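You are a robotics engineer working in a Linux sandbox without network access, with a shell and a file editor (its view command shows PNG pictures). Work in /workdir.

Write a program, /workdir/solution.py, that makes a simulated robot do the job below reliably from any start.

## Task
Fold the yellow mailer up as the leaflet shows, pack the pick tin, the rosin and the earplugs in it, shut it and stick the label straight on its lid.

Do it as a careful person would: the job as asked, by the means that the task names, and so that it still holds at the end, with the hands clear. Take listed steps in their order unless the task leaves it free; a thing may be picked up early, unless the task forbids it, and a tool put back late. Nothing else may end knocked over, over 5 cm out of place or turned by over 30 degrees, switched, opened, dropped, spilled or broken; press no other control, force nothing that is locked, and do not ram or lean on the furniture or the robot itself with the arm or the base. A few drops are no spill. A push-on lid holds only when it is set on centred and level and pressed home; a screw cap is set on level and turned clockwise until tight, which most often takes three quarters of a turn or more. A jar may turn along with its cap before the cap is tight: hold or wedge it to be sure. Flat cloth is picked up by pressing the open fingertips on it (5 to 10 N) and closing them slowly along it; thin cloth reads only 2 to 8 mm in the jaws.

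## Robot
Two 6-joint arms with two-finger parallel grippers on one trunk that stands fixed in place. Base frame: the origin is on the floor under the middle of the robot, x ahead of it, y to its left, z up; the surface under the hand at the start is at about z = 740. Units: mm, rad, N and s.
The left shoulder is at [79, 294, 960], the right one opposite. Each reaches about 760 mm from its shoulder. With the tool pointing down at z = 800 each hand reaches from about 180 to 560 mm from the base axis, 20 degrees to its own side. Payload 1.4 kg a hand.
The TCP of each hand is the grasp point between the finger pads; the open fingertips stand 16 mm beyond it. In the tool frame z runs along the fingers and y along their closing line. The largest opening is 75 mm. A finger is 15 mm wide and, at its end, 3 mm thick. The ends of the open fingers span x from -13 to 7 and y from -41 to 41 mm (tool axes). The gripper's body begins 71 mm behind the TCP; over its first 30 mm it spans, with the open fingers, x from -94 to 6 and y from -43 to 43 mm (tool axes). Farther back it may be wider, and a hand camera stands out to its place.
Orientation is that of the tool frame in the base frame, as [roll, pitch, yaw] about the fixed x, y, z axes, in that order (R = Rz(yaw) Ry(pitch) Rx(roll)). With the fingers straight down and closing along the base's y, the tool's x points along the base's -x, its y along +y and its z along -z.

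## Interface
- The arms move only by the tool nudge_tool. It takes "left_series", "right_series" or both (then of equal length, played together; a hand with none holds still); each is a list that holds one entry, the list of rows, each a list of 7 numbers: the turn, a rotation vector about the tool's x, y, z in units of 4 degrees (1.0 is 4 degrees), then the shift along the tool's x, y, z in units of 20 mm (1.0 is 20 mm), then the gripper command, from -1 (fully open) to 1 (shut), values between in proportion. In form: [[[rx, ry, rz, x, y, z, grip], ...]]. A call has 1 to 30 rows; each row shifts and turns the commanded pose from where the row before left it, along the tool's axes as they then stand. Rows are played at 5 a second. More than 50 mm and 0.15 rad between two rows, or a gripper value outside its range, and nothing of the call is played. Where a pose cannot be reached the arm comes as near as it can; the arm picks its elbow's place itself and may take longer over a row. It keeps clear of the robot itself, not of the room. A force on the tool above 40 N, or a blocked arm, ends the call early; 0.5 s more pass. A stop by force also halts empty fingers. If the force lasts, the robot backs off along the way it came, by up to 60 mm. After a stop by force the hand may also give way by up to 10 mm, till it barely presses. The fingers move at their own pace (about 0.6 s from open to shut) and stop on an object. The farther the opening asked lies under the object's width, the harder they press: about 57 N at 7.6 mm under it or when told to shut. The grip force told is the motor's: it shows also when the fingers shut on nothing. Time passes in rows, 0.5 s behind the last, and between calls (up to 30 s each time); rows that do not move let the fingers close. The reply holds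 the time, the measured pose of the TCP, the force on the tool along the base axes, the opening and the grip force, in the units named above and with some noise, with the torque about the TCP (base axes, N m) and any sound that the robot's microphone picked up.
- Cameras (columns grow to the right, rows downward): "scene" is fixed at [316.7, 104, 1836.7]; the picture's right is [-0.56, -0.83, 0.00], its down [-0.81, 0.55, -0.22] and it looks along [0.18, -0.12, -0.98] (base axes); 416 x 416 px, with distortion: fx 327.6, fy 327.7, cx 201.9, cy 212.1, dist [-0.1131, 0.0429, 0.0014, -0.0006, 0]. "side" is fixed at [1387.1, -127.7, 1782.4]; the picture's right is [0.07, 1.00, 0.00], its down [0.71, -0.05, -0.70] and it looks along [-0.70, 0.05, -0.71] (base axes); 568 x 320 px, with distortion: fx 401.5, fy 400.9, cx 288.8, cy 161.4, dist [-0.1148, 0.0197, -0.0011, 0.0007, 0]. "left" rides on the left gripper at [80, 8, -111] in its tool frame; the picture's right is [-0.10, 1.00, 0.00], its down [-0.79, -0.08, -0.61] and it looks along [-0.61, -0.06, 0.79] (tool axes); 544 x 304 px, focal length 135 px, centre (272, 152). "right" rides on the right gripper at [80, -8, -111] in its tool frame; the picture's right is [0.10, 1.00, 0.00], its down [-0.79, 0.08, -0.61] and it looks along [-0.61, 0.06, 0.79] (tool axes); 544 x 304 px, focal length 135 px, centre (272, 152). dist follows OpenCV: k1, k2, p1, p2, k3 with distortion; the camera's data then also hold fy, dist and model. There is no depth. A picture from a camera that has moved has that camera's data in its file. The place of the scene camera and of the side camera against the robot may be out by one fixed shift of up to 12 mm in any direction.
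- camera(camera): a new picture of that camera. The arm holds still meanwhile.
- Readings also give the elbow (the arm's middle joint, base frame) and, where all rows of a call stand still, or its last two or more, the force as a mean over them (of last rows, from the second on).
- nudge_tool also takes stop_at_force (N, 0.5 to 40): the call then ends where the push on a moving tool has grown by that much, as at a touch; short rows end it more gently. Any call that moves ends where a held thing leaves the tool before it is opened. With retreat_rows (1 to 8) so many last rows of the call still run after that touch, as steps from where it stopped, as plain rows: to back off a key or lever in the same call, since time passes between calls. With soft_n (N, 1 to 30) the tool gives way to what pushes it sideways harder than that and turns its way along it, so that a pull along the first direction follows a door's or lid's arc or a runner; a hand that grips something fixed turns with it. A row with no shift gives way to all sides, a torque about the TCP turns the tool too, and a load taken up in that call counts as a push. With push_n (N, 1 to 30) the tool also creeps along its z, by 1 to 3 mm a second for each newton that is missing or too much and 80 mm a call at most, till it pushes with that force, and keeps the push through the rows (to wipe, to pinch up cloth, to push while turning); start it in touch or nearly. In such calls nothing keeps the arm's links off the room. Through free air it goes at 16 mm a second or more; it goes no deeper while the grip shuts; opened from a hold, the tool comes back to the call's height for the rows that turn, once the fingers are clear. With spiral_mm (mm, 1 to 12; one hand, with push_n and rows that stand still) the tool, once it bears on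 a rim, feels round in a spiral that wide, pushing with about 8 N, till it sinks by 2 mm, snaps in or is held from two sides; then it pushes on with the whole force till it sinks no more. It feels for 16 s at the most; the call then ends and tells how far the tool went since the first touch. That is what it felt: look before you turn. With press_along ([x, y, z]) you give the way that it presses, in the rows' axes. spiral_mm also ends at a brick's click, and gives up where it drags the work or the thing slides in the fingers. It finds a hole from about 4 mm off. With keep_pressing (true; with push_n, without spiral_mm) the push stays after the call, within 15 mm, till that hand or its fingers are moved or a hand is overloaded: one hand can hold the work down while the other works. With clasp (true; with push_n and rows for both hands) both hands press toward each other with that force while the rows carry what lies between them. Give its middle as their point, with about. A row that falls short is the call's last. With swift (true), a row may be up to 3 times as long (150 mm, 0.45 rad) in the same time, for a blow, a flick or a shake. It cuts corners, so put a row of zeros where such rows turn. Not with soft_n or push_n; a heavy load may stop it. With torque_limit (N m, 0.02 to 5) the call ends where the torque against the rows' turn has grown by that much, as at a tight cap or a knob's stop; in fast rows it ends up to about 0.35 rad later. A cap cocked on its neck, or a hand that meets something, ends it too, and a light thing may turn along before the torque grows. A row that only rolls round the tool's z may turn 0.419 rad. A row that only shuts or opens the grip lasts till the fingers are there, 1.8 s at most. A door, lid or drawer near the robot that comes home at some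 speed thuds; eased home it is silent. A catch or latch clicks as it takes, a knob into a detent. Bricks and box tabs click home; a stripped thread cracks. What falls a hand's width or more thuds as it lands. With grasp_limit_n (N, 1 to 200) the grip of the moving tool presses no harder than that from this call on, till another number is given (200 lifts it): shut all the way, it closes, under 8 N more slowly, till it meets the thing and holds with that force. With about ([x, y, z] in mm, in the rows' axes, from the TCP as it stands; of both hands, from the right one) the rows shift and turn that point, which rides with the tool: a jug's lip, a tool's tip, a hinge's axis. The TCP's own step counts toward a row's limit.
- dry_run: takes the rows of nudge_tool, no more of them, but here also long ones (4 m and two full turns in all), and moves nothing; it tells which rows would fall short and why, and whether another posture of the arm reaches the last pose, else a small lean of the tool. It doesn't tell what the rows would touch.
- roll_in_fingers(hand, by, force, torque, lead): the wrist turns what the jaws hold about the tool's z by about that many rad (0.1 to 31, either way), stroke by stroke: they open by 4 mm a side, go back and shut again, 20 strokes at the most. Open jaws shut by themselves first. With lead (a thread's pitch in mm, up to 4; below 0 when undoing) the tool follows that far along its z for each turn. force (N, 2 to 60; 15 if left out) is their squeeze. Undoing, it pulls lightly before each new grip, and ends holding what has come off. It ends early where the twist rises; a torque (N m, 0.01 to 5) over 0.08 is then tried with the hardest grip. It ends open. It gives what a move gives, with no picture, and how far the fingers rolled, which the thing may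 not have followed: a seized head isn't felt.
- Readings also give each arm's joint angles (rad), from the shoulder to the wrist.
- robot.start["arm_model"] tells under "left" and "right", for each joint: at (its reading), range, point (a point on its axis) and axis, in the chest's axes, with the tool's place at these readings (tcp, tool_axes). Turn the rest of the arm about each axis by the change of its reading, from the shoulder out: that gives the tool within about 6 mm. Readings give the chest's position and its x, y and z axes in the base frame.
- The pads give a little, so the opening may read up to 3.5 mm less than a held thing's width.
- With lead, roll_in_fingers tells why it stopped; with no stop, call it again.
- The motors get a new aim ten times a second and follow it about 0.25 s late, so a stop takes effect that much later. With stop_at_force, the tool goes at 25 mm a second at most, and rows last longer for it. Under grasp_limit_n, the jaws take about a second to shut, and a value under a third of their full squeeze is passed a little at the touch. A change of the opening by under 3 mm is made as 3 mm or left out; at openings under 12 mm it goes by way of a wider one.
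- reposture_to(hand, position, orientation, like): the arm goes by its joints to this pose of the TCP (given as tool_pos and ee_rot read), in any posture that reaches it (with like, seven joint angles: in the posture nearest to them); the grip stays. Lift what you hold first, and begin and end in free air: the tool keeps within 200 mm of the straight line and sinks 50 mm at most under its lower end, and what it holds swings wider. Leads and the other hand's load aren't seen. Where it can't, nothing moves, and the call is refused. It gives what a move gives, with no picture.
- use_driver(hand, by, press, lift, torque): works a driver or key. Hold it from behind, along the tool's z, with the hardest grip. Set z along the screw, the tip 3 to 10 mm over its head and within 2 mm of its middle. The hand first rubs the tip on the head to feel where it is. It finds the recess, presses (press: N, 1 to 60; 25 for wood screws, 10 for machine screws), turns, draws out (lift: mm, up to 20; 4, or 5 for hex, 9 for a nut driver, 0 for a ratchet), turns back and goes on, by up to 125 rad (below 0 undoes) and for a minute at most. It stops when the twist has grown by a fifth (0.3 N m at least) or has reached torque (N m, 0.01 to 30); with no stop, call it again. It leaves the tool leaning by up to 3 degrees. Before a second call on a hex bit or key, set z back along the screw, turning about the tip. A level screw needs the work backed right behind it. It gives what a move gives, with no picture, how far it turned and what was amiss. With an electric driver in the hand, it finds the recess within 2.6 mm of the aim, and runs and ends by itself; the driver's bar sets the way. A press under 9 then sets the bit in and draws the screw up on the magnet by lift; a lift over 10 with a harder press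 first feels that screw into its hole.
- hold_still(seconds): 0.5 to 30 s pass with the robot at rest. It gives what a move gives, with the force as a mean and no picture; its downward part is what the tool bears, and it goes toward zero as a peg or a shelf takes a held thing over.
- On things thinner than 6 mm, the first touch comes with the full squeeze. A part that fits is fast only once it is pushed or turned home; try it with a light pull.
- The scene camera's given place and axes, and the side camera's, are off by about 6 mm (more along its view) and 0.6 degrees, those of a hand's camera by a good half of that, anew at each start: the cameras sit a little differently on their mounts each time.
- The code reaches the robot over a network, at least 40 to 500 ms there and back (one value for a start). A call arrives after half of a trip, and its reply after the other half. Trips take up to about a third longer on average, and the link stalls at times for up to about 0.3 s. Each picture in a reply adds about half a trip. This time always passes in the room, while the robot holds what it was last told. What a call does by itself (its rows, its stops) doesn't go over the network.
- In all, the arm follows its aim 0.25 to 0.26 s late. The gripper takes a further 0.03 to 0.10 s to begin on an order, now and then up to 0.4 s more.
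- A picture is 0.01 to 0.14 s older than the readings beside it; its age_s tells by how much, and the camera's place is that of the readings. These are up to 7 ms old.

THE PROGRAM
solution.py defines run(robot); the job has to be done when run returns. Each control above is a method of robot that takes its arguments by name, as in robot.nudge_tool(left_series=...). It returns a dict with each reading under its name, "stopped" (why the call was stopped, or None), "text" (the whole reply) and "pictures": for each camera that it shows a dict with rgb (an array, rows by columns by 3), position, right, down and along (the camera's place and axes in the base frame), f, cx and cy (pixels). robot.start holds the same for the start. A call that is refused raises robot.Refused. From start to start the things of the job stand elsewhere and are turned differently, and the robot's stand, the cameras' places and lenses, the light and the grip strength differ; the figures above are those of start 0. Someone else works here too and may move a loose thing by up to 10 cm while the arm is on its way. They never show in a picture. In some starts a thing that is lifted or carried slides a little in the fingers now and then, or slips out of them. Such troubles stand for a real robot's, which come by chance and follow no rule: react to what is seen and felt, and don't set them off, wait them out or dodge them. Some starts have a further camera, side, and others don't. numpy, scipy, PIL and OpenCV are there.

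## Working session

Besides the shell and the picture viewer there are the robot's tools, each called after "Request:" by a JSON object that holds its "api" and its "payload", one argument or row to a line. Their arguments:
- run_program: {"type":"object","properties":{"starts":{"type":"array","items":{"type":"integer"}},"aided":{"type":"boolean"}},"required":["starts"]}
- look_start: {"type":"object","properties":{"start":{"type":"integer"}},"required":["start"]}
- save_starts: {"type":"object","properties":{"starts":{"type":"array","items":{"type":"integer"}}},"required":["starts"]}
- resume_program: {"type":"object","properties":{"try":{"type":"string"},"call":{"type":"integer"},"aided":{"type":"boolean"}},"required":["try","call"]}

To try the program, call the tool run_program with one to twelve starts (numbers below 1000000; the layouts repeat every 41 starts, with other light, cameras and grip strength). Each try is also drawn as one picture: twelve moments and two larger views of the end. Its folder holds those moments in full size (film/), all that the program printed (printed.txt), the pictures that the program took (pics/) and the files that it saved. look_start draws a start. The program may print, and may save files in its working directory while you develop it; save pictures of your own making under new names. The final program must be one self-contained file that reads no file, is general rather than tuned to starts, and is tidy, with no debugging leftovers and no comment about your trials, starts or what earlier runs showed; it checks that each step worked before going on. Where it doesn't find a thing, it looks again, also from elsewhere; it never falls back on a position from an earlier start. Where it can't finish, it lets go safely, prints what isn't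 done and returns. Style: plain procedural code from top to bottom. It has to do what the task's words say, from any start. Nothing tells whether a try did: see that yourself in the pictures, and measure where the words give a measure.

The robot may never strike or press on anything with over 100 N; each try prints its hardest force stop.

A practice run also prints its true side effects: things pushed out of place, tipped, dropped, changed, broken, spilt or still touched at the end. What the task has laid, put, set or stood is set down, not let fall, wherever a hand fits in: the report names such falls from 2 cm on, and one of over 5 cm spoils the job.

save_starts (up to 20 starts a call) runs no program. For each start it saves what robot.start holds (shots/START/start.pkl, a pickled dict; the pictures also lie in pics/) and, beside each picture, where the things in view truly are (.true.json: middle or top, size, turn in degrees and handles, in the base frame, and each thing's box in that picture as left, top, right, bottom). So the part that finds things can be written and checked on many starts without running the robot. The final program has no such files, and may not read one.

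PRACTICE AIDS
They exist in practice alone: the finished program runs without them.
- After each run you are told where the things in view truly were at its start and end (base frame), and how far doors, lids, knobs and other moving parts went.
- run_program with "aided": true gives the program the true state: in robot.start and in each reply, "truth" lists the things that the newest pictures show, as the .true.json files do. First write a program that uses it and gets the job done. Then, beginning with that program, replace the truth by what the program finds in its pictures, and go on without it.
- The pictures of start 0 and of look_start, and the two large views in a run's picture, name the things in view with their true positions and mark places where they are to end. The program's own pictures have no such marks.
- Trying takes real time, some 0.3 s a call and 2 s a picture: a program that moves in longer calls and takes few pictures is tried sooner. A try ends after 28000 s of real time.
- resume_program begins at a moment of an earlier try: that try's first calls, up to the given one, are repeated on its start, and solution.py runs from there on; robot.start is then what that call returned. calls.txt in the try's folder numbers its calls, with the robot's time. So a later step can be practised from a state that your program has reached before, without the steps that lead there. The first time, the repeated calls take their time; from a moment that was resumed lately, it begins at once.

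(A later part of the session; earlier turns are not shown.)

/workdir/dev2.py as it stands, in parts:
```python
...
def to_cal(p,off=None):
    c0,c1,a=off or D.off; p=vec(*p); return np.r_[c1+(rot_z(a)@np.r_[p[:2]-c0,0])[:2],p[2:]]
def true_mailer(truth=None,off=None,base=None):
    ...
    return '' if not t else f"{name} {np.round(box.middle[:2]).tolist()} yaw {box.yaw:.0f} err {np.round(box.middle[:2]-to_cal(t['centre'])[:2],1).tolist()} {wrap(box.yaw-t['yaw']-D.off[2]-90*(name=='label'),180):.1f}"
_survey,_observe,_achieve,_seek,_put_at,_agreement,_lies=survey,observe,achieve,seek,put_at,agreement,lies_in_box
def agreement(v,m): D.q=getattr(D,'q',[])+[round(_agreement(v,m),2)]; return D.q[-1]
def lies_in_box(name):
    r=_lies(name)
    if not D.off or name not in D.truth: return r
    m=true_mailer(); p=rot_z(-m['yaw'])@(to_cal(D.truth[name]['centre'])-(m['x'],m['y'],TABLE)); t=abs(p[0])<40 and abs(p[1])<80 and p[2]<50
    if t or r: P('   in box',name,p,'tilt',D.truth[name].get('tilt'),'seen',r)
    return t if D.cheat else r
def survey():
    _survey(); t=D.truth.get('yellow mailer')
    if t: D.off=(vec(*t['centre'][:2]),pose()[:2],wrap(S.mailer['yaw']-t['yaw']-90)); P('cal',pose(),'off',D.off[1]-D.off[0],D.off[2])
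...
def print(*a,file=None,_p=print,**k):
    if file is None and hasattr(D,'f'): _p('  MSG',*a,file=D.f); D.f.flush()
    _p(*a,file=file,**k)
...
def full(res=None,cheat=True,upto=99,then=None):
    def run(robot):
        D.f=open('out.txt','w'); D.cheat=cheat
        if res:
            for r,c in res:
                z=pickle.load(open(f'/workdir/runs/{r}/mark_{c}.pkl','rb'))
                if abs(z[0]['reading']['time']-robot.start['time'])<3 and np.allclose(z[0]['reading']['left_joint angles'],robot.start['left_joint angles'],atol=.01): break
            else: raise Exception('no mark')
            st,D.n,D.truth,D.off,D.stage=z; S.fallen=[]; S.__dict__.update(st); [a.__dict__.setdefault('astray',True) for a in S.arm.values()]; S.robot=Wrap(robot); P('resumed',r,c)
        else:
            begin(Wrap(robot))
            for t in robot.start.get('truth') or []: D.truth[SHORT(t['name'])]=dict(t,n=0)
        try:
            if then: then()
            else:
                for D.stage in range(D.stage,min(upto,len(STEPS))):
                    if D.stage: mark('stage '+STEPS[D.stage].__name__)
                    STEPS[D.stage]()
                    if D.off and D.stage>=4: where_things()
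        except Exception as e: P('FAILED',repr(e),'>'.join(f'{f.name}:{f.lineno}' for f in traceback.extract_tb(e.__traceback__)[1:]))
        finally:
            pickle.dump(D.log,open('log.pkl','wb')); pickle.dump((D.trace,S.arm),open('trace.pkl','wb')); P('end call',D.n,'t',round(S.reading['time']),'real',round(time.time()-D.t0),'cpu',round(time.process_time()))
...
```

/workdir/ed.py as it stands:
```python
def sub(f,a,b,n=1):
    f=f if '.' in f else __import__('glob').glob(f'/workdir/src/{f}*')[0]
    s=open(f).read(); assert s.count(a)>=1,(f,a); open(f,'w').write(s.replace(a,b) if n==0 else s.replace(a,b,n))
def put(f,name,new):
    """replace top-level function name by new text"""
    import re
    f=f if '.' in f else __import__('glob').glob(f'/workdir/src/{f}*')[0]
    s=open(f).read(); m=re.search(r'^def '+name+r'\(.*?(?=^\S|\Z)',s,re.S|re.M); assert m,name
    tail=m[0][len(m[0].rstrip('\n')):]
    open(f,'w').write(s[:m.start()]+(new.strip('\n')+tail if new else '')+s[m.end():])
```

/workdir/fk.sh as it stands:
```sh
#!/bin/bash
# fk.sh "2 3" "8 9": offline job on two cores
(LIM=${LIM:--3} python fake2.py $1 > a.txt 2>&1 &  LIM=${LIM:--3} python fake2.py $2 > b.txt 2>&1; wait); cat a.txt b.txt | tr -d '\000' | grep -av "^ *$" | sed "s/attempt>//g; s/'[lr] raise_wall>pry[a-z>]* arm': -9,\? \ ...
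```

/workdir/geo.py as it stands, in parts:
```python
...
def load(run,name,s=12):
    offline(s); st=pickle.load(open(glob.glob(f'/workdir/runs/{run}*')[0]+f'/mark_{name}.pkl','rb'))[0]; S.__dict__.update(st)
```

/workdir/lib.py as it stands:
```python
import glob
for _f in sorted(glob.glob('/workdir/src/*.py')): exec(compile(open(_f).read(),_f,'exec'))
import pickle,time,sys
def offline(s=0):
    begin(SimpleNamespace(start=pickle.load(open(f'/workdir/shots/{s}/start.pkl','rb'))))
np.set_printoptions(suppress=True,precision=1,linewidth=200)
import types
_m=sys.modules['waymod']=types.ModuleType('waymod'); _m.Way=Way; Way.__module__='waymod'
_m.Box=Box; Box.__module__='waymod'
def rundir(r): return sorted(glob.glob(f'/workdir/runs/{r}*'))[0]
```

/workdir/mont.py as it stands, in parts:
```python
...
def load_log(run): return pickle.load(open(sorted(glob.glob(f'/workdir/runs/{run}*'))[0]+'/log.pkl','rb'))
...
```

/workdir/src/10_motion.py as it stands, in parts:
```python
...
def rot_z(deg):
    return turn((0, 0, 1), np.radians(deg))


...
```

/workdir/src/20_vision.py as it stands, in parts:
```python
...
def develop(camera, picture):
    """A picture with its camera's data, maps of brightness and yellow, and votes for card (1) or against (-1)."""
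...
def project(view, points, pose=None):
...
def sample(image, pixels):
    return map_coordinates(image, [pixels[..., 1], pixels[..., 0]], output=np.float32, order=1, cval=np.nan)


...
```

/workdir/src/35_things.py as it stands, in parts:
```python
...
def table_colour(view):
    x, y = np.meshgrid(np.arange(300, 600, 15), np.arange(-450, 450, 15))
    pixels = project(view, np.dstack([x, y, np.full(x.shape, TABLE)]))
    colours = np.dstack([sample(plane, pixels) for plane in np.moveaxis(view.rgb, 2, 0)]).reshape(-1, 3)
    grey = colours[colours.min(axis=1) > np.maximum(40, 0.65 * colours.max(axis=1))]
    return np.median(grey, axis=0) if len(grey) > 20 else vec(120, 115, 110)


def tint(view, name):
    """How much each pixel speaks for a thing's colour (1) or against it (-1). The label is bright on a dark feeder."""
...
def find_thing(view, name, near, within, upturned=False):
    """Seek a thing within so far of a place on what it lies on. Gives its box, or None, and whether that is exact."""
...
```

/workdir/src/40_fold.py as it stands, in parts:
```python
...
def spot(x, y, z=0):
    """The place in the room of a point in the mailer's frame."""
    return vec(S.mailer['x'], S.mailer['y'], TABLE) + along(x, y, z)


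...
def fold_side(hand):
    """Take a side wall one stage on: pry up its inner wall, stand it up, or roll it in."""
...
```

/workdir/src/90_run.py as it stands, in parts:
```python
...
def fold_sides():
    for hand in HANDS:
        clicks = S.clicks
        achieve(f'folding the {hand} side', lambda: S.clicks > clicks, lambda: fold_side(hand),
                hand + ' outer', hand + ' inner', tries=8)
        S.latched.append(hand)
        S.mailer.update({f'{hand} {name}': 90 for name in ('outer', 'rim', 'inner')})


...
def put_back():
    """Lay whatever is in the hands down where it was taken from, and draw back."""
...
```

```bash
cd /workdir && cat src/20_vision.py; cat mont.py
```

```text
# ---------------------------------------------------------------- the mailer
# Its frame: origin on the table under the middle of the bottom, x toward the lid, y to the left.

CARD = 3.0
DEPTH, WIDTH, HEIGHT = 59.0, 103.4, 74.0    # from the middle to the bottom's creases; height of a wall
TOP = HEIGHT + 1                            # of the shut lid

Panel = namedtuple('Panel', 'parent crease outward outline')


def mirrored(half):
    return half + [(x, -y) for x, y in reversed(half)]


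def cut_blank():
    """The panels of the flat blank, each after the one that it hangs on."""
    panels = {
        'bottom': Panel(None, None, None, mirrored([(-DEPTH, WIDTH), (DEPTH, WIDTH)])),
        'front': Panel('bottom', (-DEPTH, 0), (-1, 0), mirrored([(-132.5, 11), (-132.5, 100), (-DEPTH, 100)])),
        'back': Panel('bottom', (DEPTH, 0), (1, 0), mirrored([(DEPTH, 100), (132.7, 100)])),
        'lid': Panel('back', (132.7, 0), (1, 0), mirrored([(132.7, 92), (248.3, 92)])),
        'tuck': Panel('lid', (248.3, 0), (1, 0), mirrored([(248.3, 87), (296, 87), (310, 81), (315, 68)]))}
    ear = [(62, 100), (62, 151), (66, 155), (115, 155), (128.5, 131), (131, 100)]
    wing = [(137, 92), (139.5, 108), (149, 125), (165, 142), (184, 156), (219, 156), (241, 92)]
    for hand, side in SIDE.items():
        for name, parent, outline in (
                ('front ear', 'front', [(-x, y) for x, y in ear]), ('back ear', 'back', ear), ('wing', 'lid', wing),
                ('outer', 'bottom', [(-60, WIDTH), (-60, 177.4), (60, 177.4), (60, WIDTH)]),
                ('rim', hand + ' outer', [(-58, 177.4), (-58, 184.1), (58, 184.1), (58, 177.4)]),
                ('inner', hand + ' rim', [(-56, 184.1), (-53.5, 257), (53.5, 257), (56, 184.1)])):
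            outline = [(x, side * y) for x, y in outline]
            panels[f'{hand} {name}'] = Panel(parent, (0, outline[0][1]), (0, side), outline)
    return panels


PANELS = cut_blank()
CREASES = list(PANELS)[1:]
SWINGS = {'inner': (0, 181), 'wing': (-24, 111), 'lid': (1, 92), 'tuck': (0, 151)}   # others swing from 0 to 110


def flat_mailer(x, y, yaw):
    return {'x': x, 'y': y, 'yaw': yaw, **dict.fromkeys(CREASES, 0.0)}


def unfold(mailer):
    """For each panel, the turn and shift that take its place in the blank to its place in the room."""
    frames = {'bottom': (rot_z(mailer['yaw']), vec(mailer['x'], mailer['y'], TABLE + CARD / 2))}
    for name in CREASES:
        panel = PANELS[name]
        rot, shift = frames[panel.parent]
        bend = turn((panel.outward[1], -panel.outward[0], 0), np.radians(mailer[name]))
        pivot = vec(*panel.crease, 0)
        frames[name] = rot @ bend, shift + rot @ (pivot - bend @ pivot)
    return frames


def on_panel(name, x, y, z=0, mailer=None):
    """The place in the room of a point of the blank; z is its height over the card's middle."""
    rot, shift = unfold(mailer or S.mailer)[name]
    return shift + rot @ (x, y, z)


def edge_samples():
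    """Points along the panels' edges: panel number, place in the blank, direction out of the panel."""
    numbers, points, normals = [], [], []
    for number, panel in enumerate(PANELS.values()):
        corners = np.array(panel.outline, float)
        for start, end in zip(corners, np.roll(corners, -1, axis=0)):
            length = np.linalg.norm(end - start)
            normal = vec(end[1] - start[1], start[0] - end[0]) / length
            normal *= np.sign(normal @ (start - corners.mean(axis=0)))
            count = int(length / 6) if length > 12 and abs(start[0] + 132.5) + abs(length - 22) > 1 else 0
            for share in (np.arange(count) + 0.5) / max(count, 1):
                numbers.append(number)
                points.append([*(start + share * (end - start)), 0])
                normals.append([*normal, 0])
    return np.array(numbers), np.array(points), np.array(normals)


EDGE_PANEL, EDGE_POINT, EDGE_NORMAL = edge_samples()


def placed(mailer, numbers, points):
    rots, shifts = map(np.array, zip(*unfold(mailer).values()))
    return np.einsum('nij,nj->ni', rots[numbers], points) + shifts[numbers]


def card_hits(mailer, origin, targets):
    """For rays from origin through the targets, the share of the way at which each panel is met."""
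    hits = np.full((len(PANELS), len(targets)), np.inf)
    for number, (name, (rot, shift)) in enumerate(unfold(mailer).items()):
        start, way = (origin - shift) @ rot, (targets - origin) @ rot
        share = -start[2] / np.where(np.abs(way[:, 2]) < 1e-9, 1e-9, way[:, 2])
        corners = np.array(PANELS[name].outline, float)
        sides = np.roll(corners, -1, axis=0) - corners
        offsets = (start[:2] + share[:, None] * way[:, :2])[:, None] - corners
        cross = sides[:, 0] * offsets[..., 1] - sides[:, 1] * offsets[..., 0]
        inside = ((cross >= 0).all(axis=1) | (cross <= 0).all(axis=1)) & (share > 0)
        hits[number, inside] = share[inside]
    return hits


# ---------------------------------------------------------------- pictures

def develop(camera, picture):
    """A picture with its camera's data, maps of brightness and yellow, and votes for card (1) or against (-1)."""
    view = SimpleNamespace(camera=camera, rgb=picture['rgb'].astype(np.float32), lens=picture.get('dist'),
                           focus=vec(picture['f'], picture.get('fy', picture['f'])),
                           centre=vec(picture['cx'], picture['cy']))
    axes = np.array([picture['right'], picture['down'], picture['along']]).T
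    view.place, view.axes = np.array(picture['position']), Rotation.from_matrix(axes).as_matrix()
    if camera in HANDS:
        tcp, rot = read_pose(camera)
        view.joints, view.seat = read_joints(camera), (rot.T @ (view.place - tcp), rot.T @ view.axes)
        view.place, view.axes = camera_pose(view, S.arm[camera].offset, S.arm[camera].mount)
    red, green, blue = np.moveaxis(view.rgb, 2, 0)
    view.bright, view.chroma = (red + green) / 2, (red + green) / 2 - blue
    view.yellow = (view.chroma > 0.5 * view.bright + 5) & (green > 0.55 * red) & (green < 1.1 * red)
    red, green, blue = np.moveaxis(cv2.blur(view.rgb, (3, 3)), 2, 0)
    view.yellow |= (blue < green * (0.25 + view.bright / 700) - 1) & (green > np.maximum(7, 0.33 * red)) & (green < 1.1 * red)
    view.free = ~behind_arms(view) | view.yellow
    view.votes = np.where(view.yellow, 1, -1.0 * view.free * np.clip(view.bright / 60, 0.3, 1))
    return view


def behind_arms(view):
    """The pixels in which an arm may be."""
    mask = np.zeros(view.bright.shape, np.uint8)
    for hand in HANDS:
        centres, radii = balls_at(hand, read_joints(hand) + S.arm[hand].offset)
        for centre, radius in zip(centres[0], radii + 3):
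            sight = centre - view.place
            if sight @ view.axes[:, 2] > radius + 10:
                across = radius * unit(np.cross(sight, view.axes[:, 1] + 0.01))
                ring = [centre + turn(unit(sight), angle) @ across for angle in np.arange(0, 6.2, 0.7)]
                cv2.fillConvexPoly(mask, project(view, np.array(ring)).astype(np.int32), 1)
    return mask > 0


def camera_pose(view, offset, mount):
    tcp, rot, _ = forward(view.camera, view.joints + offset)
    return tcp + rot @ (view.seat[0] + mount[:3]), rot @ from_vector(mount[3:]) @ view.seat[1]


def snap(camera):
    return develop(camera, S.robot.camera(camera=camera)['pictures'][camera])


def project(view, points, pose=None):
    place, axes = pose or (view.place, view.axes)
    local = (points - place) @ axes
    flat = local[..., :2] / np.maximum(local[..., 2:], 1e-3)
    if view.lens is not None:
        square = np.minimum((flat ** 2).sum(axis=-1, keepdims=True), 1.5)
        flat = flat * (1 + view.lens[0] * square + view.lens[1] * square ** 2)
    return (flat * view.focus + view.centre).clip(-5000, 5000)


def sample(image, pixels):
    return map_coordinates(image, [pixels[..., 1], pixels[..., 0]], output=np.float32, order=1, cval=np.nan)


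def peak(strength, steps, reach):
    """For each line of samples, where its strongest edge lies, and how strong it is."""
    best = (strength / (1 + (steps / reach) ** 2)).argmax(axis=1)
    weight = strength ** 2 * (np.abs(np.arange(len(steps)) - best[:, None]) <= 2)
    return (weight * steps).sum(axis=1) / (weight.sum(axis=1) + 1e-9), strength[np.arange(len(best)), best]


def least_squares(residual, start, spread, scale, rounds=4):
    """Robust fit of parameters that are known to lie near zero by about spread; also gives their doubt."""
    values = start
    for _ in range(rounds):
        miss = residual(values)
        slope = np.array([residual(values + step) - miss for step in np.diag(spread * 1e-3)]).T * 1e3
        weight = 1 / (1 + (miss / scale) ** 2) / scale ** 2
        normal = slope.T @ (slope * weight[:, None]) + np.eye(len(values))
        values = values - spread * np.linalg.solve(normal, slope.T @ (weight * miss) + values / spread)
    return values, spread * np.sqrt(np.diag(np.linalg.inv(normal)))


def outline_in(view, mailer, pose=None):
    """The mailer's visible edge points: their numbers, places in the blank, pixels, outward directions
    in the picture, and whether more card lies behind them."""
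    place, axes = pose or (view.place, view.axes)
    middle = placed(mailer, EDGE_PANEL, EDGE_POINT)
    out, up = (placed(mailer, EDGE_PANEL, EDGE_POINT + way) - middle for way in (EDGE_NORMAL, UP))
    along = np.cross(out, up)
    across = unit(np.cross(along, middle - place))
    across *= np.sign((across * out).sum(axis=1))[:, None]
    lift = np.sign(((place - middle) * up).sum(axis=1))[:, None] * CARD / 2
    points = middle + up * lift
    pixels = project(view, points, pose)
    tangent = unit(project(view, points + along, pose) - pixels)
    normal = project(view, points + across, pose) - pixels
    normal = unit(normal - tangent * (normal * tangent).sum(axis=1)[:, None])
    distance = np.linalg.norm(points - place, axis=1)
    hidden = (card_hits(mailer, place, points) < 1 - 6 / distance).any(axis=0)
    beyond = card_hits(mailer, place, points + across * (2 + distance[:, None] / 100))
    rots, shifts = (np.array(part)[beyond.argmin(axis=0)] for part in zip(*unfold(mailer).values()))
    backed = np.isfinite(beyond.min(axis=0))
    joined = backed & (np.abs(((points - shifts) * rots[:, :, 2]).sum(axis=1)) < 10)
    keep = ~hidden & ~joined & ((points - place) @ axes[:, 2] > 20) & (sample(view.free, pixels) > 0.5)
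    return EDGE_PANEL[keep], (EDGE_POINT + UP * lift)[keep], pixels[keep], normal[keep], backed[keep]


def match_outline(view, mailer, reach, pose=None):
    """Find the mailer's edges within reach pixels of where they are expected: the silhouette by the end of
    the yellow and, from near by, edges in front of more card by the change of shade."""
    numbers, points, pixels, normals, backed = outline_in(view, mailer, pose)
    steps = np.arange(-reach - 2, reach + 3.1, 0.5)
    lines = pixels[:, None] + normals[:, None] * steps[:, None]
    chroma, bright = sample(view.chroma, lines), sample(view.bright, lines)
    yellow = sample(view.yellow, lines) > 0.5
    border = yellow[:, :-10] & ~yellow[:, 10:] & (sample(view.free, lines) > 0.5)[:, 7:-3]
    fall = np.nan_to_num(chroma[:, 3:-7] - chroma[:, 5:-5]).clip(0)
    shade = np.nan_to_num(np.abs(bright[:, 3:-7] - bright[:, 5:-5])) * (reach < 5)
    shift, strength = peak(np.where(backed[:, None], shade * (yellow[:, :-10] & yellow[:, 10:]), fall * border),
                           steps[4:-6], reach)
    good = strength > 8
    return numbers[good], points[good], (pixels + normals * shift[:, None])[good], normals[good]


def fit_camera(view, mailer):
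    """Where the camera must be for its picture to show this mailer; None if it does not."""
    def moved(change):
        return view.place + change[:3], from_vector(change[3:]) @ view.axes

    def residual(change):
        return ((project(view, points, moved(change)) - pixels) * normals).sum(axis=1)

    change = np.zeros(6)
    for reach in (20, 12, 7, 4, 2.5):
        numbers, points, pixels, normals = match_outline(view, mailer, reach, moved(change))
        if len(points) < 50:
            return None
        points = placed(mailer, numbers, points)
        change, _ = least_squares(residual, change, vec(30, 30, 30, 0.1, 0.1, 0.1), reach / 4)
    return moved(change) if np.median(np.abs(residual(change))) < 0.6 else None


def top_view(view, image, height, step):
    """An image laid out on the plane at this height: rows along x from 0, columns along y from -700."""
    x, y = np.meshgrid(np.arange(0, 900, step), np.arange(-700, 700, step), indexing='ij')
    return sample(image, project(view, np.dstack([x, y, np.full(x.shape, height)])))


def best_place(votes, step, outlines, yaws, border):
    """Where in a top view a shape has most votes for it and most against in the border around it.
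    outlines gives its polygons for a yaw. Gives the score, up to 1, and x, y and yaw."""
    best = (-1, 0, 0, 0)
    for yaw in yaws:
        polygons = outlines(yaw)
        half = int((max(np.abs(polygon).max() for polygon in polygons) + border) / step) + 2
        shape = np.zeros((2 * half + 1, 2 * half + 1), np.float32)
        for polygon in polygons:
            cv2.fillPoly(shape, [np.round(polygon[:, 1::-1] / step + half).astype(np.int32)], 1)
        pattern = 2 * shape - cv2.dilate(shape, np.ones((2 * border // step + 1,) * 2))
        padded = cv2.copyMakeBorder(votes.astype(np.float32), half, half, half, half, cv2.BORDER_CONSTANT)
        _, score, _, (column, row) = cv2.minMaxLoc(cv2.matchTemplate(padded, pattern, cv2.TM_CCORR))
        best = max(best, (score / np.abs(pattern).sum(), row * step, column * step - 700, yaw))
    return best


def find_blank(views):
    """The rough place of the flat blank, and how well it fits there."""
    def outlines(yaw):
        return [np.array(panel.outline) @ rot_z(yaw)[:2, :2].T for panel in PANELS.values()]

    votes = sum(np.nan_to_num(top_view(view, view.votes, TABLE, 5)) for view in views)
    score, *place = best_place(np.sign(votes), 5, outlines, range(-180, 180, 3), 25)
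    return score, flat_mailer(*place)


def fit_arms(views, mailer):
    """Find the joints' zero errors and the cameras' seats from views of the flat blank.
    Gives the blank's place and the share of the views that agree."""
    def residual(values):
        shift, misses = vec(*values[24:26], 0), []
        for view, (place, axes) in seen:
            own = values[:12] if view.camera == 'left' else values[12:24]
            model, facing = camera_pose(view, own[:6], own[6:])
            place, axes = middle + shift + rot_z(values[26]) @ (place - middle), rot_z(values[26]) @ axes
            misses += [place - model + 170 * (axes - facing)[:, 2], 250 * to_vector(axes @ facing.T)]
        return np.concatenate(misses)

    middle = vec(mailer['x'], mailer['y'], 0)
    seen = [(view, pose) for view in views if (pose := fit_camera(view, mailer))]
    if min(sum(view.camera == hand for view, _ in seen) for hand in HANDS) < 4:
        return mailer, 0
    own = [0.02, 0.015, 0.015, 0.03, 0.03, 0.03, 2, 2, 2, 0.007, 0.007, 0.007]
    values, spread = np.zeros(27), vec(*own, *own, 30, 30, 5)
    for scale in (20, 5, 1.5):
        values, _ = least_squares(residual, values, spread, scale, rounds=2)
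    for hand, own in zip(HANDS, (values[:12], values[12:24])):
        S.arm[hand].goal = S.arm[hand].goal + own[:6] - S.arm[hand].offset
        S.arm[hand].offset, S.arm[hand].mount = own[:6], own[6:]
    agree = np.mean(np.abs(residual(values)).reshape(-1, 6).max(axis=1) < 6)
    return flat_mailer(*(vec(mailer['x'], mailer['y'], mailer['yaw']) + values[24:])), agree


def search_place(views, mailer):
    """The mailer moved to where its silhouette has most yellow inside and least outside."""
    start = best = vec(mailer['x'], mailer['y'], mailer['yaw'])
    for step, count in ((20, 6), (6, 3)):
        mailer = {**mailer, **dict(zip(('x', 'y', 'yaw'), best))}
        shifts, turns = np.arange(-count, count + 1) * step, np.arange(-count, count + 1) * step / 4
        places = best + np.array(list(itertools.product(shifts, shifts, turns)))
        scores = -np.linalg.norm((places - start) * (1, 1, 3), axis=1) / 3000
        for view in views:
            numbers, points, _, normals, backed = (part[::3] for part in outline_in(view, mailer))
            local = placed({**mailer, 'x': 0, 'y': 0, 'yaw': 0}, numbers, points)
            points = np.tile([local @ rot_z(best[2] + angle).T for angle in turns], (len(shifts) ** 2, 1, 1))
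            pixels = project(view, points + (places * (1, 1, 0))[:, None])
            votes = np.pad(cv2.GaussianBlur(view.votes, (0, 0), step / 5), 1)
            for side in (-1, 1):
                at = (pixels + side * step / 3 * normals + 1.5).astype(int).clip(0, np.array(votes.shape[::-1]) - 1)
                scores += votes[at[..., 1], at[..., 0]] @ np.where(backed, 0.5, -side) / 400
        best = places[scores.argmax()]
    return {**mailer, **dict(zip(('x', 'y', 'yaw'), best))}


def misfits(view, states):
    """For each state of the mailer, how many pixels do not fit it: yellow ones beside the card, others
    on it, and ones of another shade than the rest of their panel. Only where the states differ is looked."""
    points = np.array([placed(state, EDGE_PANEL, EDGE_POINT) for state in states])
    moving = np.ptp(points, axis=0).max(axis=1) > 1
    region = np.zeros(view.bright.shape, np.uint8)
    cv2.fillConvexPoly(region, cv2.convexHull(project(view, points[:, moving]).reshape(-1, 2).astype(np.int32)), 1)
    rows, columns = np.nonzero(cv2.dilate(region, np.ones((9, 9))) & view.free & (view.bright > 30))
    stride = len(rows) // 1200 + 1
    rows, columns = rows[::stride], columns[::stride]
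    rays = np.column_stack([(np.column_stack([columns, rows]) - view.centre) / view.focus, np.ones(len(rows))])
    yellow, shade, counts = view.yellow[rows, columns], np.log(view.bright[rows, columns]), []
    for state in states:
        hits = card_hits(state, view.place, view.place + rays @ view.axes.T)
        panels = np.where(np.isfinite(hits.min(axis=0)), hits.argmin(axis=0), -1)
        counts.append(np.sum((panels >= 0) != yellow, dtype=float))
        for panel in np.unique(panels[yellow & (panels >= 0)]):
            own = shade[yellow & (panels == panel)]
            counts[-1] += (np.abs(own - np.median(own)) / 0.3).clip(0, 1).sum()
    return stride * np.array(counts)


def bent(mailer, name, angle):
    """The mailer with a crease at this angle. An inner wall shares a sharp bend with its rim."""
    if name.endswith('inner'):
        rim = 0.69 * max(0, angle - 50)
        return {**mailer, name: angle - rim, name.replace('inner', 'rim'): rim}
    return {**mailer, name: angle}


def search_creases(views, mailer, names):
    """The mailer with these creases at the angles that fit the views best."""
    for name in names:
        states = [bent(mailer, name, angle) for angle in range(*SWINGS.get(name.split()[-1], (0, 111)), 6)]
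        if name.endswith('outer'):
            states = [bent(state, name.replace('outer', 'inner'), angle)
                      for state in states[:17:2] for angle in range(0, 181, 20)]
        if name == 'lid' and 'tuck' in names:
            states = [bent(state, 'tuck', angle) for state in states for angle in range(10, 111, 20)]
        costs = sum(misfits(view, [mailer] + states) for view in views)
        mailer = states[costs[1:].argmin()] if costs[1:].min() < costs[0] - 20 else mailer
    return mailer


def refine(views, mailer, creases):
    """Fit the mailer's place and these creases to the edges in the views; each camera may be a little askew."""
    def changed(values):
        return {**mailer, **{name: mailer[name] + value for name, value in zip(names, values)}}

    def poses(values):
        askew = values[len(names):].reshape(-1, 3)
        return [(view.place, from_vector(vector) @ view.axes) for view, vector in zip(views, askew)]

    def residual(values):
        return np.concatenate([
            ((project(view, placed(changed(values), numbers, points), pose) - pixels) * normals).sum(axis=1)
            for view, pose, (numbers, points, pixels, normals) in zip(views, poses(values), matches)])

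    names = ['x', 'y', 'yaw', *creases]
    spread = vec(8, 8, 3, *[4] * len(creases), *[0.001] * 3 * len(views))
    values = np.zeros(len(spread))
    for reach in (8, 4, 2.5):
        matches = [match_outline(view, changed(values), reach, pose) for view, pose in zip(views, poses(values))]
        values, _ = least_squares(residual, values, spread, max(1, reach / 3), rounds=2)
    return changed(values)


def agreement(views, mailer):
    """The share of the mailer's silhouette that is seen where it should be."""
    seen = expected = 0
    for view in views:
        _, _, pixels, normals, backed = outline_in(view, mailer)
        inside, outside = (sample(view.votes, pixels + side * 3 * normals) for side in (-1, 1))
        seen, expected = seen + np.sum(~backed & (inside > 0) & (outside <= 0)), expected + np.sum(~backed)
    return seen / (expected + 20)


def track(views, mailer, changed):
    """The mailer as the views show it. changed names the creases that may be far from what is expected."""
    mailer = refine(views, search_place(views, mailer), ())
    for _ in range(3):
        before, mailer = mailer, search_creases(views, mailer, changed)
        if mailer is before:
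            break
        mailer = refine(views, search_place(views, mailer), ())
    loose = [name for name in (*changed, 'front', 'back') if abs(mailer[name]) > 10] + ['lid'] * int(mailer['back'] > 30)
    return refine(views, mailer, list(dict.fromkeys(loose)))
"""mont.py run sel [t|m|v]: montage; sel = slice of the log or call numbers; overlay: truth, model before, vision"""
exec(open('/workdir/dev2.py').read())
def montage(sel,how='',cols=3,path='/workdir/v/m.png'):
    Ts=[]
    for e in sel:
        S.reading=e['reading']; S.arm=e['arm']; v=develop(e['cam'],e['pic']); im=(255*(e['pic']['rgb']/255)**.75).astype('u1').copy(); M=np.float32([[1,0,0],[0,1,0]])
        if e['cam'] in('side','scene'):
            m=e['mailer'] or dict(x=380,y=0); u=project(v,vec(m['x']+20,m['y'],800)); k=2.2*400/v.focus[0]*np.linalg.norm(v.place-(380,0,800))/1200
            M=np.float32([[k,0,272-k*u[0]],[0,k,152-k*u[1]]]); im=cv2.warpAffine(im,M,(544,304),flags=cv2.INTER_CUBIC)
        if how and e['mailer']:
            m=e['fit'] if how=='v' else true_mailer(e['truth'],e['off'],e['mailer']) if how=='t' else e['mailer']
            for u in outline_in(v,m)[2]@M[:,:2].T+M[:,2]:
                if 0<=u[0]<543 and 0<=u[1]<303: im[int(round(u[1])),int(round(u[0]))]=(0,0,255)
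        cv2.putText(im,f"{e['n']} {e['cam']} {e['tag']}",(3,15),0,.5,(0,255,255)); Ts.append(im)
    n=cols if len(Ts)>4 or len(Ts)==3 else min(2,len(Ts))
    while len(Ts)%n: Ts.append(Ts[0]*0)
    cv2.imwrite(path,np.vstack([np.hstack(Ts[i:i+n]) for i in range(0,len(Ts),n)])[...,::-1])
def load_log(run): return pickle.load(open(sorted(glob.glob(f'/workdir/runs/{run}*'))[0]+'/log.pkl','rb'))
if sys.argv[0].endswith('mont.py'):
    L=load_log(sys.argv[1]); a=sys.argv[2]
    montage(eval('L['+a+']') if ':' in a else [e for e in L if str(e['n']) in a.split(',')],(sys.argv+[''])[3])
```

```bash
cd /workdir && cat > t1.py <<'E'
exec(open('/workdir/mont.py').read())
L=load_log('089_start6')
for e in L:
    if e['n'] in (656,659,660,661):
        S.reading=e['reading']; S.arm=e['arm']; S.mailer=e['mailer']; S.fallen=[]
        v=develop(e['cam'],e['pic'])
        floor=spot(0,0,CARD+16)
        print(e['n'],e['cam'],'table',table_colour(v),find_thing(v,'earplugs',floor,60))
        u=project(v,spot(10,-20,36)).astype(int); print(u,v.rgb[u[1]-3:u[1]+4:3,u[0]-9:u[0]+10:6].reshape(-1,3).astype(int).tolist())
        t=tint(v,'earplugs'); cv2.imwrite(f'v/t{e["n"]}.png',np.hstack([e['pic']['rgb'][...,::-1],np.dstack([((t+1)*127).astype('u1')]*3)]))
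cv2.imwrite('v/m.png',np.vstack([cv2.imread(f'v/t{n}.png') for n in (656,659,660)]))
E
python t1.py
```

```text
656 left table [141.2 127.5 109.3] (Box(middle=array([402. , -23.1, 767.5]), yaw=np.float64(1.561384858813696), size=array([74., 46., 17.])), np.False_)
[270 102] [[38, 39, 23], [36, 33, 19], [50, 44, 28], [9, 22, 4], [25, 27, 12], [42, 39, 24], [33, 35, 18], [9, 19, 2], [28, 30, 15], [46, 43, 27], [37, 42, 23], [7, 22, 3]]
659 left table [122.2 109.9  94.8] (None, np.False_)
[156 117] [[73, 93, 46], [112, 122, 83], [107, 119, 81], [49, 84, 39], [87, 79, 25], [92, 110, 68], [78, 95, 55], [71, 95, 53], [52, 23, 0], [67, 76, 26], [75, 100, 57], [73, 96, 57]]
660 right table [112.4 101.2  86.4] (None, np.False_)
[369 112] [[66, 88, 54], [107, 121, 86], [50, 70, 32], [42, 72, 31], [28, 62, 20], [81, 96, 59], [136, 142, 108], [27, 67, 27], [97, 113, 77], [53, 73, 37], [50, 77, 38], [69, 76, 67]]
661 scene table [110.4 102.9  90.5] (Box(middle=array([404.6,   1.6, 767.5]), yaw=np.float64(2.823195795744738), size=array([74., 46., 17.])), np.False_)
[187 210] [[76, 97, 63], [84, 105, 70], [69, 24, 14], [77, 51, 2], [102, 121, 85], [58, 81, 45], [80, 29, 22], [83, 56, 5], [100, 116, 80], [72, 97, 59], [94, 42, 30], [92, 64, 7]]
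```

View /workdir/v/m.png

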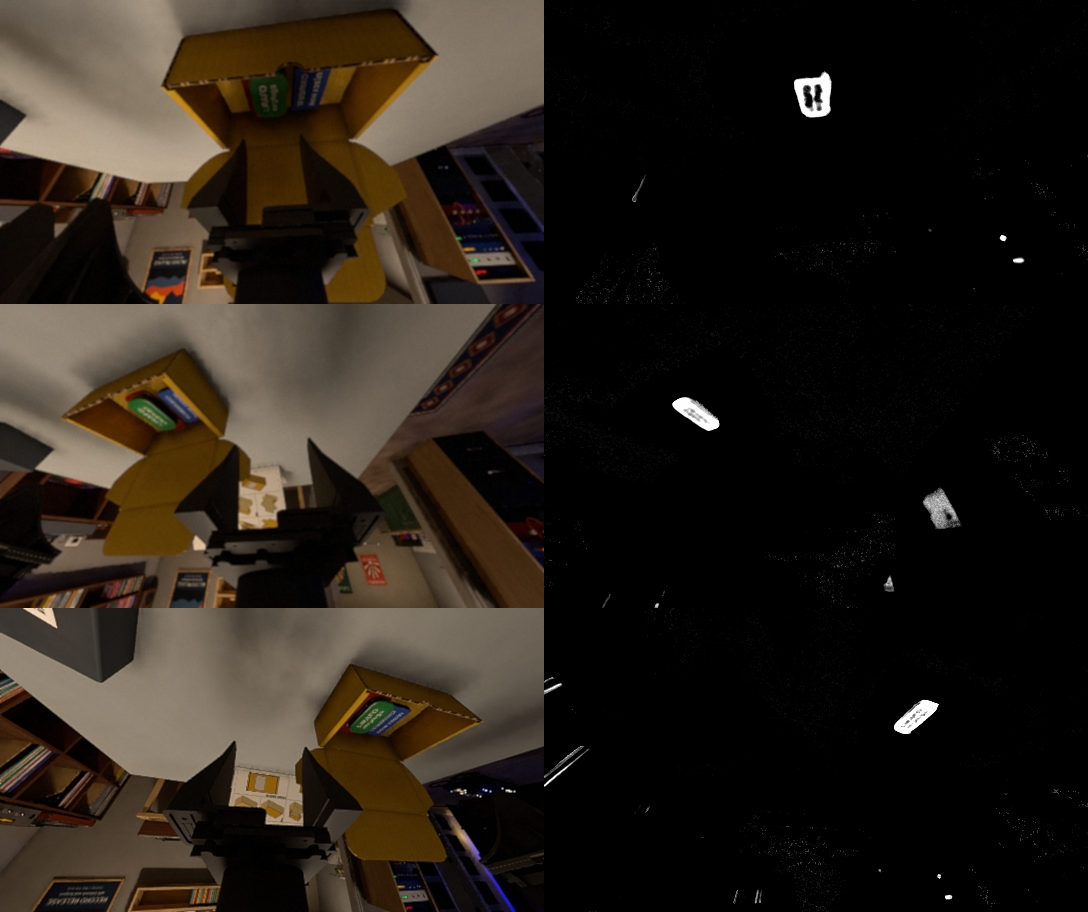

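```bash
cd /workdir && cat > t1.py <<'E'
exec(open('/workdir/mont.py').read())
def share(view,name):
    x, y = np.meshgrid(np.arange(-54, 55, 3), np.arange(-90, 91, 3))
    length,width,height=ITEMS[name]
    points = spot(0,0,CARD+PACKED[name][2]+height) + np.dstack([x, y, 0*x]) @ rot_z(S.mailer['yaw']).T
    return 9*np.sum(sample(tint(view, name), project(view, points)) > 0.8)/length/width
for r in sorted(glob.glob('runs/08[6-9]*')):
    try: L=pickle.load(open(r+'/log.pkl','rb'))
    except: continue
    out={k:([],[]) for k in ITEMS}
    for e in L:
        if e['cam'] in HANDS and e['off'] and e['mailer'].get('right outer',0)>80 and e['mailer']['left wing']<30 and e['mailer']['right wing']<30 and e['by'] in('<listcomp>','observe'):
            S.reading=e['reading']; S.arm=e['arm']; S.mailer=true_mailer(e['truth'],e['off'],e['mailer'])
            v=develop(e['cam'],e['pic'])
            for k in ITEMS:
                if k not in e['truth']: continue
                p=rot_z(-S.mailer['yaw'])@(to_cal(e['truth'][k]['centre'],e['off'])-spot(0,0)); t=abs(p[0])<40 and abs(p[1])<80 and p[2]<50
                out[k][int(t)].append(round(float(share(v,k)),2))
    print(r[5:],*[f"{k[:3]} no {max(a+[0])} yes {b[:2]}" for k,(a,b) in out.items()])
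E
python t1.py
```

```text
086_start10 ros no 0 yes [] ear no 0 yes [] pic no 0 yes []
086_start2 ros no 0 yes [] ear no 0 yes [] pic no 0 yes []
086_start22 ros no 0 yes [] ear no 0 yes [] pic no 0 yes []
086_start7 ros no 0 yes [] ear no 0 yes [] pic no 0 yes []
087_start1 ros no 0.0 yes [0.6, 1.0] ear no 0.0 yes [0.63, 0.72] pic no 0.0 yes [0.95, 0.78]
087_start11 ros no 0.0 yes [0.53, 1.09] ear no 0.0 yes [0.72, 0.71] pic no 0.04 yes [1.09, 0.73]
087_start14 ros no 0.0 yes [0.49, 1.04] ear no 0.0 yes [0.7, 0.72] pic no 0.02 yes [1.08, 0.84]
087_start19 ros no 0.0 yes [0.6, 0.95] ear no 0.0 yes [0.76, 0.71] pic no 0.03 yes [0.97, 0.7]
087_start24 ros no 0 yes [] ear no 0 yes [] pic no 0 yes []
087_start26 ros no 0.0 yes [0.61, 0.95] ear no 0.0 yes [0.7, 0.64] pic no 0.0 yes [0.9, 0.67]
087_start3 ros no 0 yes [] ear no 0 yes [] pic no 0 yes []
087_start30 ros no 0.0 yes [0.55, 0.99] ear no 0.0 yes [0.73, 0.73] pic no 0.01 yes [0.96, 0.8]
087_start38 ros no 0.0 yes [0.59, 0.99] ear no 0.0 yes [0.8, 0.72] pic no 0.04 yes [1.11, 0.76]
087_start4 ros no 0.0 yes [0.55, 0.96] ear no 0.0 yes [0.75, 0.7] pic no 0.0 yes [0.84, 0.78]
087_start5 ros no 0.0 yes [0.6, 1.0] ear no 0.0 yes [0.76, 0.7] pic no 0.06 yes [1.14, 0.8]
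087_start8 ros no 0.0 yes [0.55, 1.07] ear no 0.0 yes [0.68, 0.72] pic no 0.0 yes [0.86, 0.82]
088_start4 ros no 0 yes [] ear no 0 yes [] pic no 0 yes []
089_start13 ros no 0.0 yes [0.62, 1.04] ear no 0.0 yes [0.65, 0.76] pic no 0.0 yes [0.96, 0.77]
089_start15 ros no 0.0 yes [0.55, 1.01] ear no 0.0 yes [0.79, 0.7] pic no 0.0 yes [0.9, 0.7]
089_start16 ros no 0.0 yes [0.7, 0.98] ear no 0.0 yes [0.72, 0.71] pic no 0.02 yes [0.96, 0.73]
089_start18 ros no 0.0 yes [0.6, 1.01] ear no 0.0 yes [0.8, 0.72] pic no 0.0 yes [0.95, 0.72]
089_start19 ros no 0.0 yes [0.56, 0.97] ear no 0.0 yes [0.75, 0.7] pic no 0.03 yes [0.96, 0.73]
089_start3 ros no 0.0 yes [0.58, 1.07] ear no 0.0 yes [0.73, 0.77] pic no 0.0 yes [0.99, 0.73]
089_start30 ros no 0.0 yes [0.62, 0.98] ear no 0.0 yes [0.66, 0.71] pic no 0.0 yes [1.03, 0.75]
089_start38 ros no 0.0 yes [0.64, 0.98] ear no 0.0 yes [0.8, 0.69] pic no 0.04 yes [1.07, 0.64]
089_start4 ros no 0.0 yes [0.61, 1.02] ear no 0.0 yes [0.73, 0.71] pic no 0.0 yes [0.89, 0.75]
089_start6 ros no 0.0 yes [0.64, 1.04] ear no 0.0 yes [0.66, 0.73] pic no 0.02 yes [1.03, 0.75]
089_start8 ros no 0.0 yes [0.67, 1.07] ear no 0.0 yes [0.66, 0.78] pic no 0.01 yes [0.89, 0.88]
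089_start9 ros no 0.0 yes [0.68, 0.98] ear no 0.0 yes [0.79, 0.73] pic no 0.0 yes [0.86, 0.71]
```

```bash
cd /workdir && cat > e.py <<'E'
from ed import *
put('50','lies_in_box','''
def lies_in_box(name):
    """Whether one of the newest views shows enough of the item's colour between the walls."""
    length, width, height = ITEMS[name]
    inside = np.array([spot(x, y, CARD + PACKED[name][2] + height) for x in range(-54, 55, 3) for y in range(-90, 91, 3)])
    areas = [9 * np.sum(sample(tint(view, name), project(view, inside)) > 0.8) for view in S.views]
    return not S.arm['left'].load and max(areas) > 0.3 * length * width
''')
sub('90',"lambda: S.clicks > clicks, lambda: fold_side(hand),\n                hand + ' outer', hand + ' inner', tries=8)",
 "lambda: S.clicks > clicks and S.mailer[hand + ' outer'] > 72,\n                lambda: fold_side(hand), hand + ' outer', hand + ' inner', tries=8)")
sub('dev2.py',"""traceback.extract_tb(e.__traceback__)[1:]))
""","""traceback.extract_tb(e.__traceback__)[1:])); put_back()
""")
E
python e.py; cat solution.py; ./fk.sh "1 12" "14 36" 2>&1 | tail -8
```

```text
exec(open('/workdir/dev2.py').read())
run=full(cheat=False)
1 [385.  23.] end call 477 t 1156  
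     {pushes: 3, raise_wall>put_at SLACK: 12, raise_wall>pinch SLACK: 17, raise_wall SLACK: 4, shut_lid>hand_tuck_over SLACK: 5}
12 [345.  34.] end call 485 t 1180  
     {pushes: 3, make_room>push_item>hold SLACK: 5, make_room>push_item SLACK: 5, }
14 [385.   0.] end call 479 t 1161  
     {pushes: 3, raise_wall>put_at SLACK: 12, raise_wall>pinch SLACK: 5, fold_ear>bend_over SLACK: 5}
36 [385.   0.] end call 472 t 1158  
     {pushes: 3, raise_wall>put_at SLACK: 12, raise_wall>pinch SLACK: 5, fold_ear>bend_over SLACK: 5}
```

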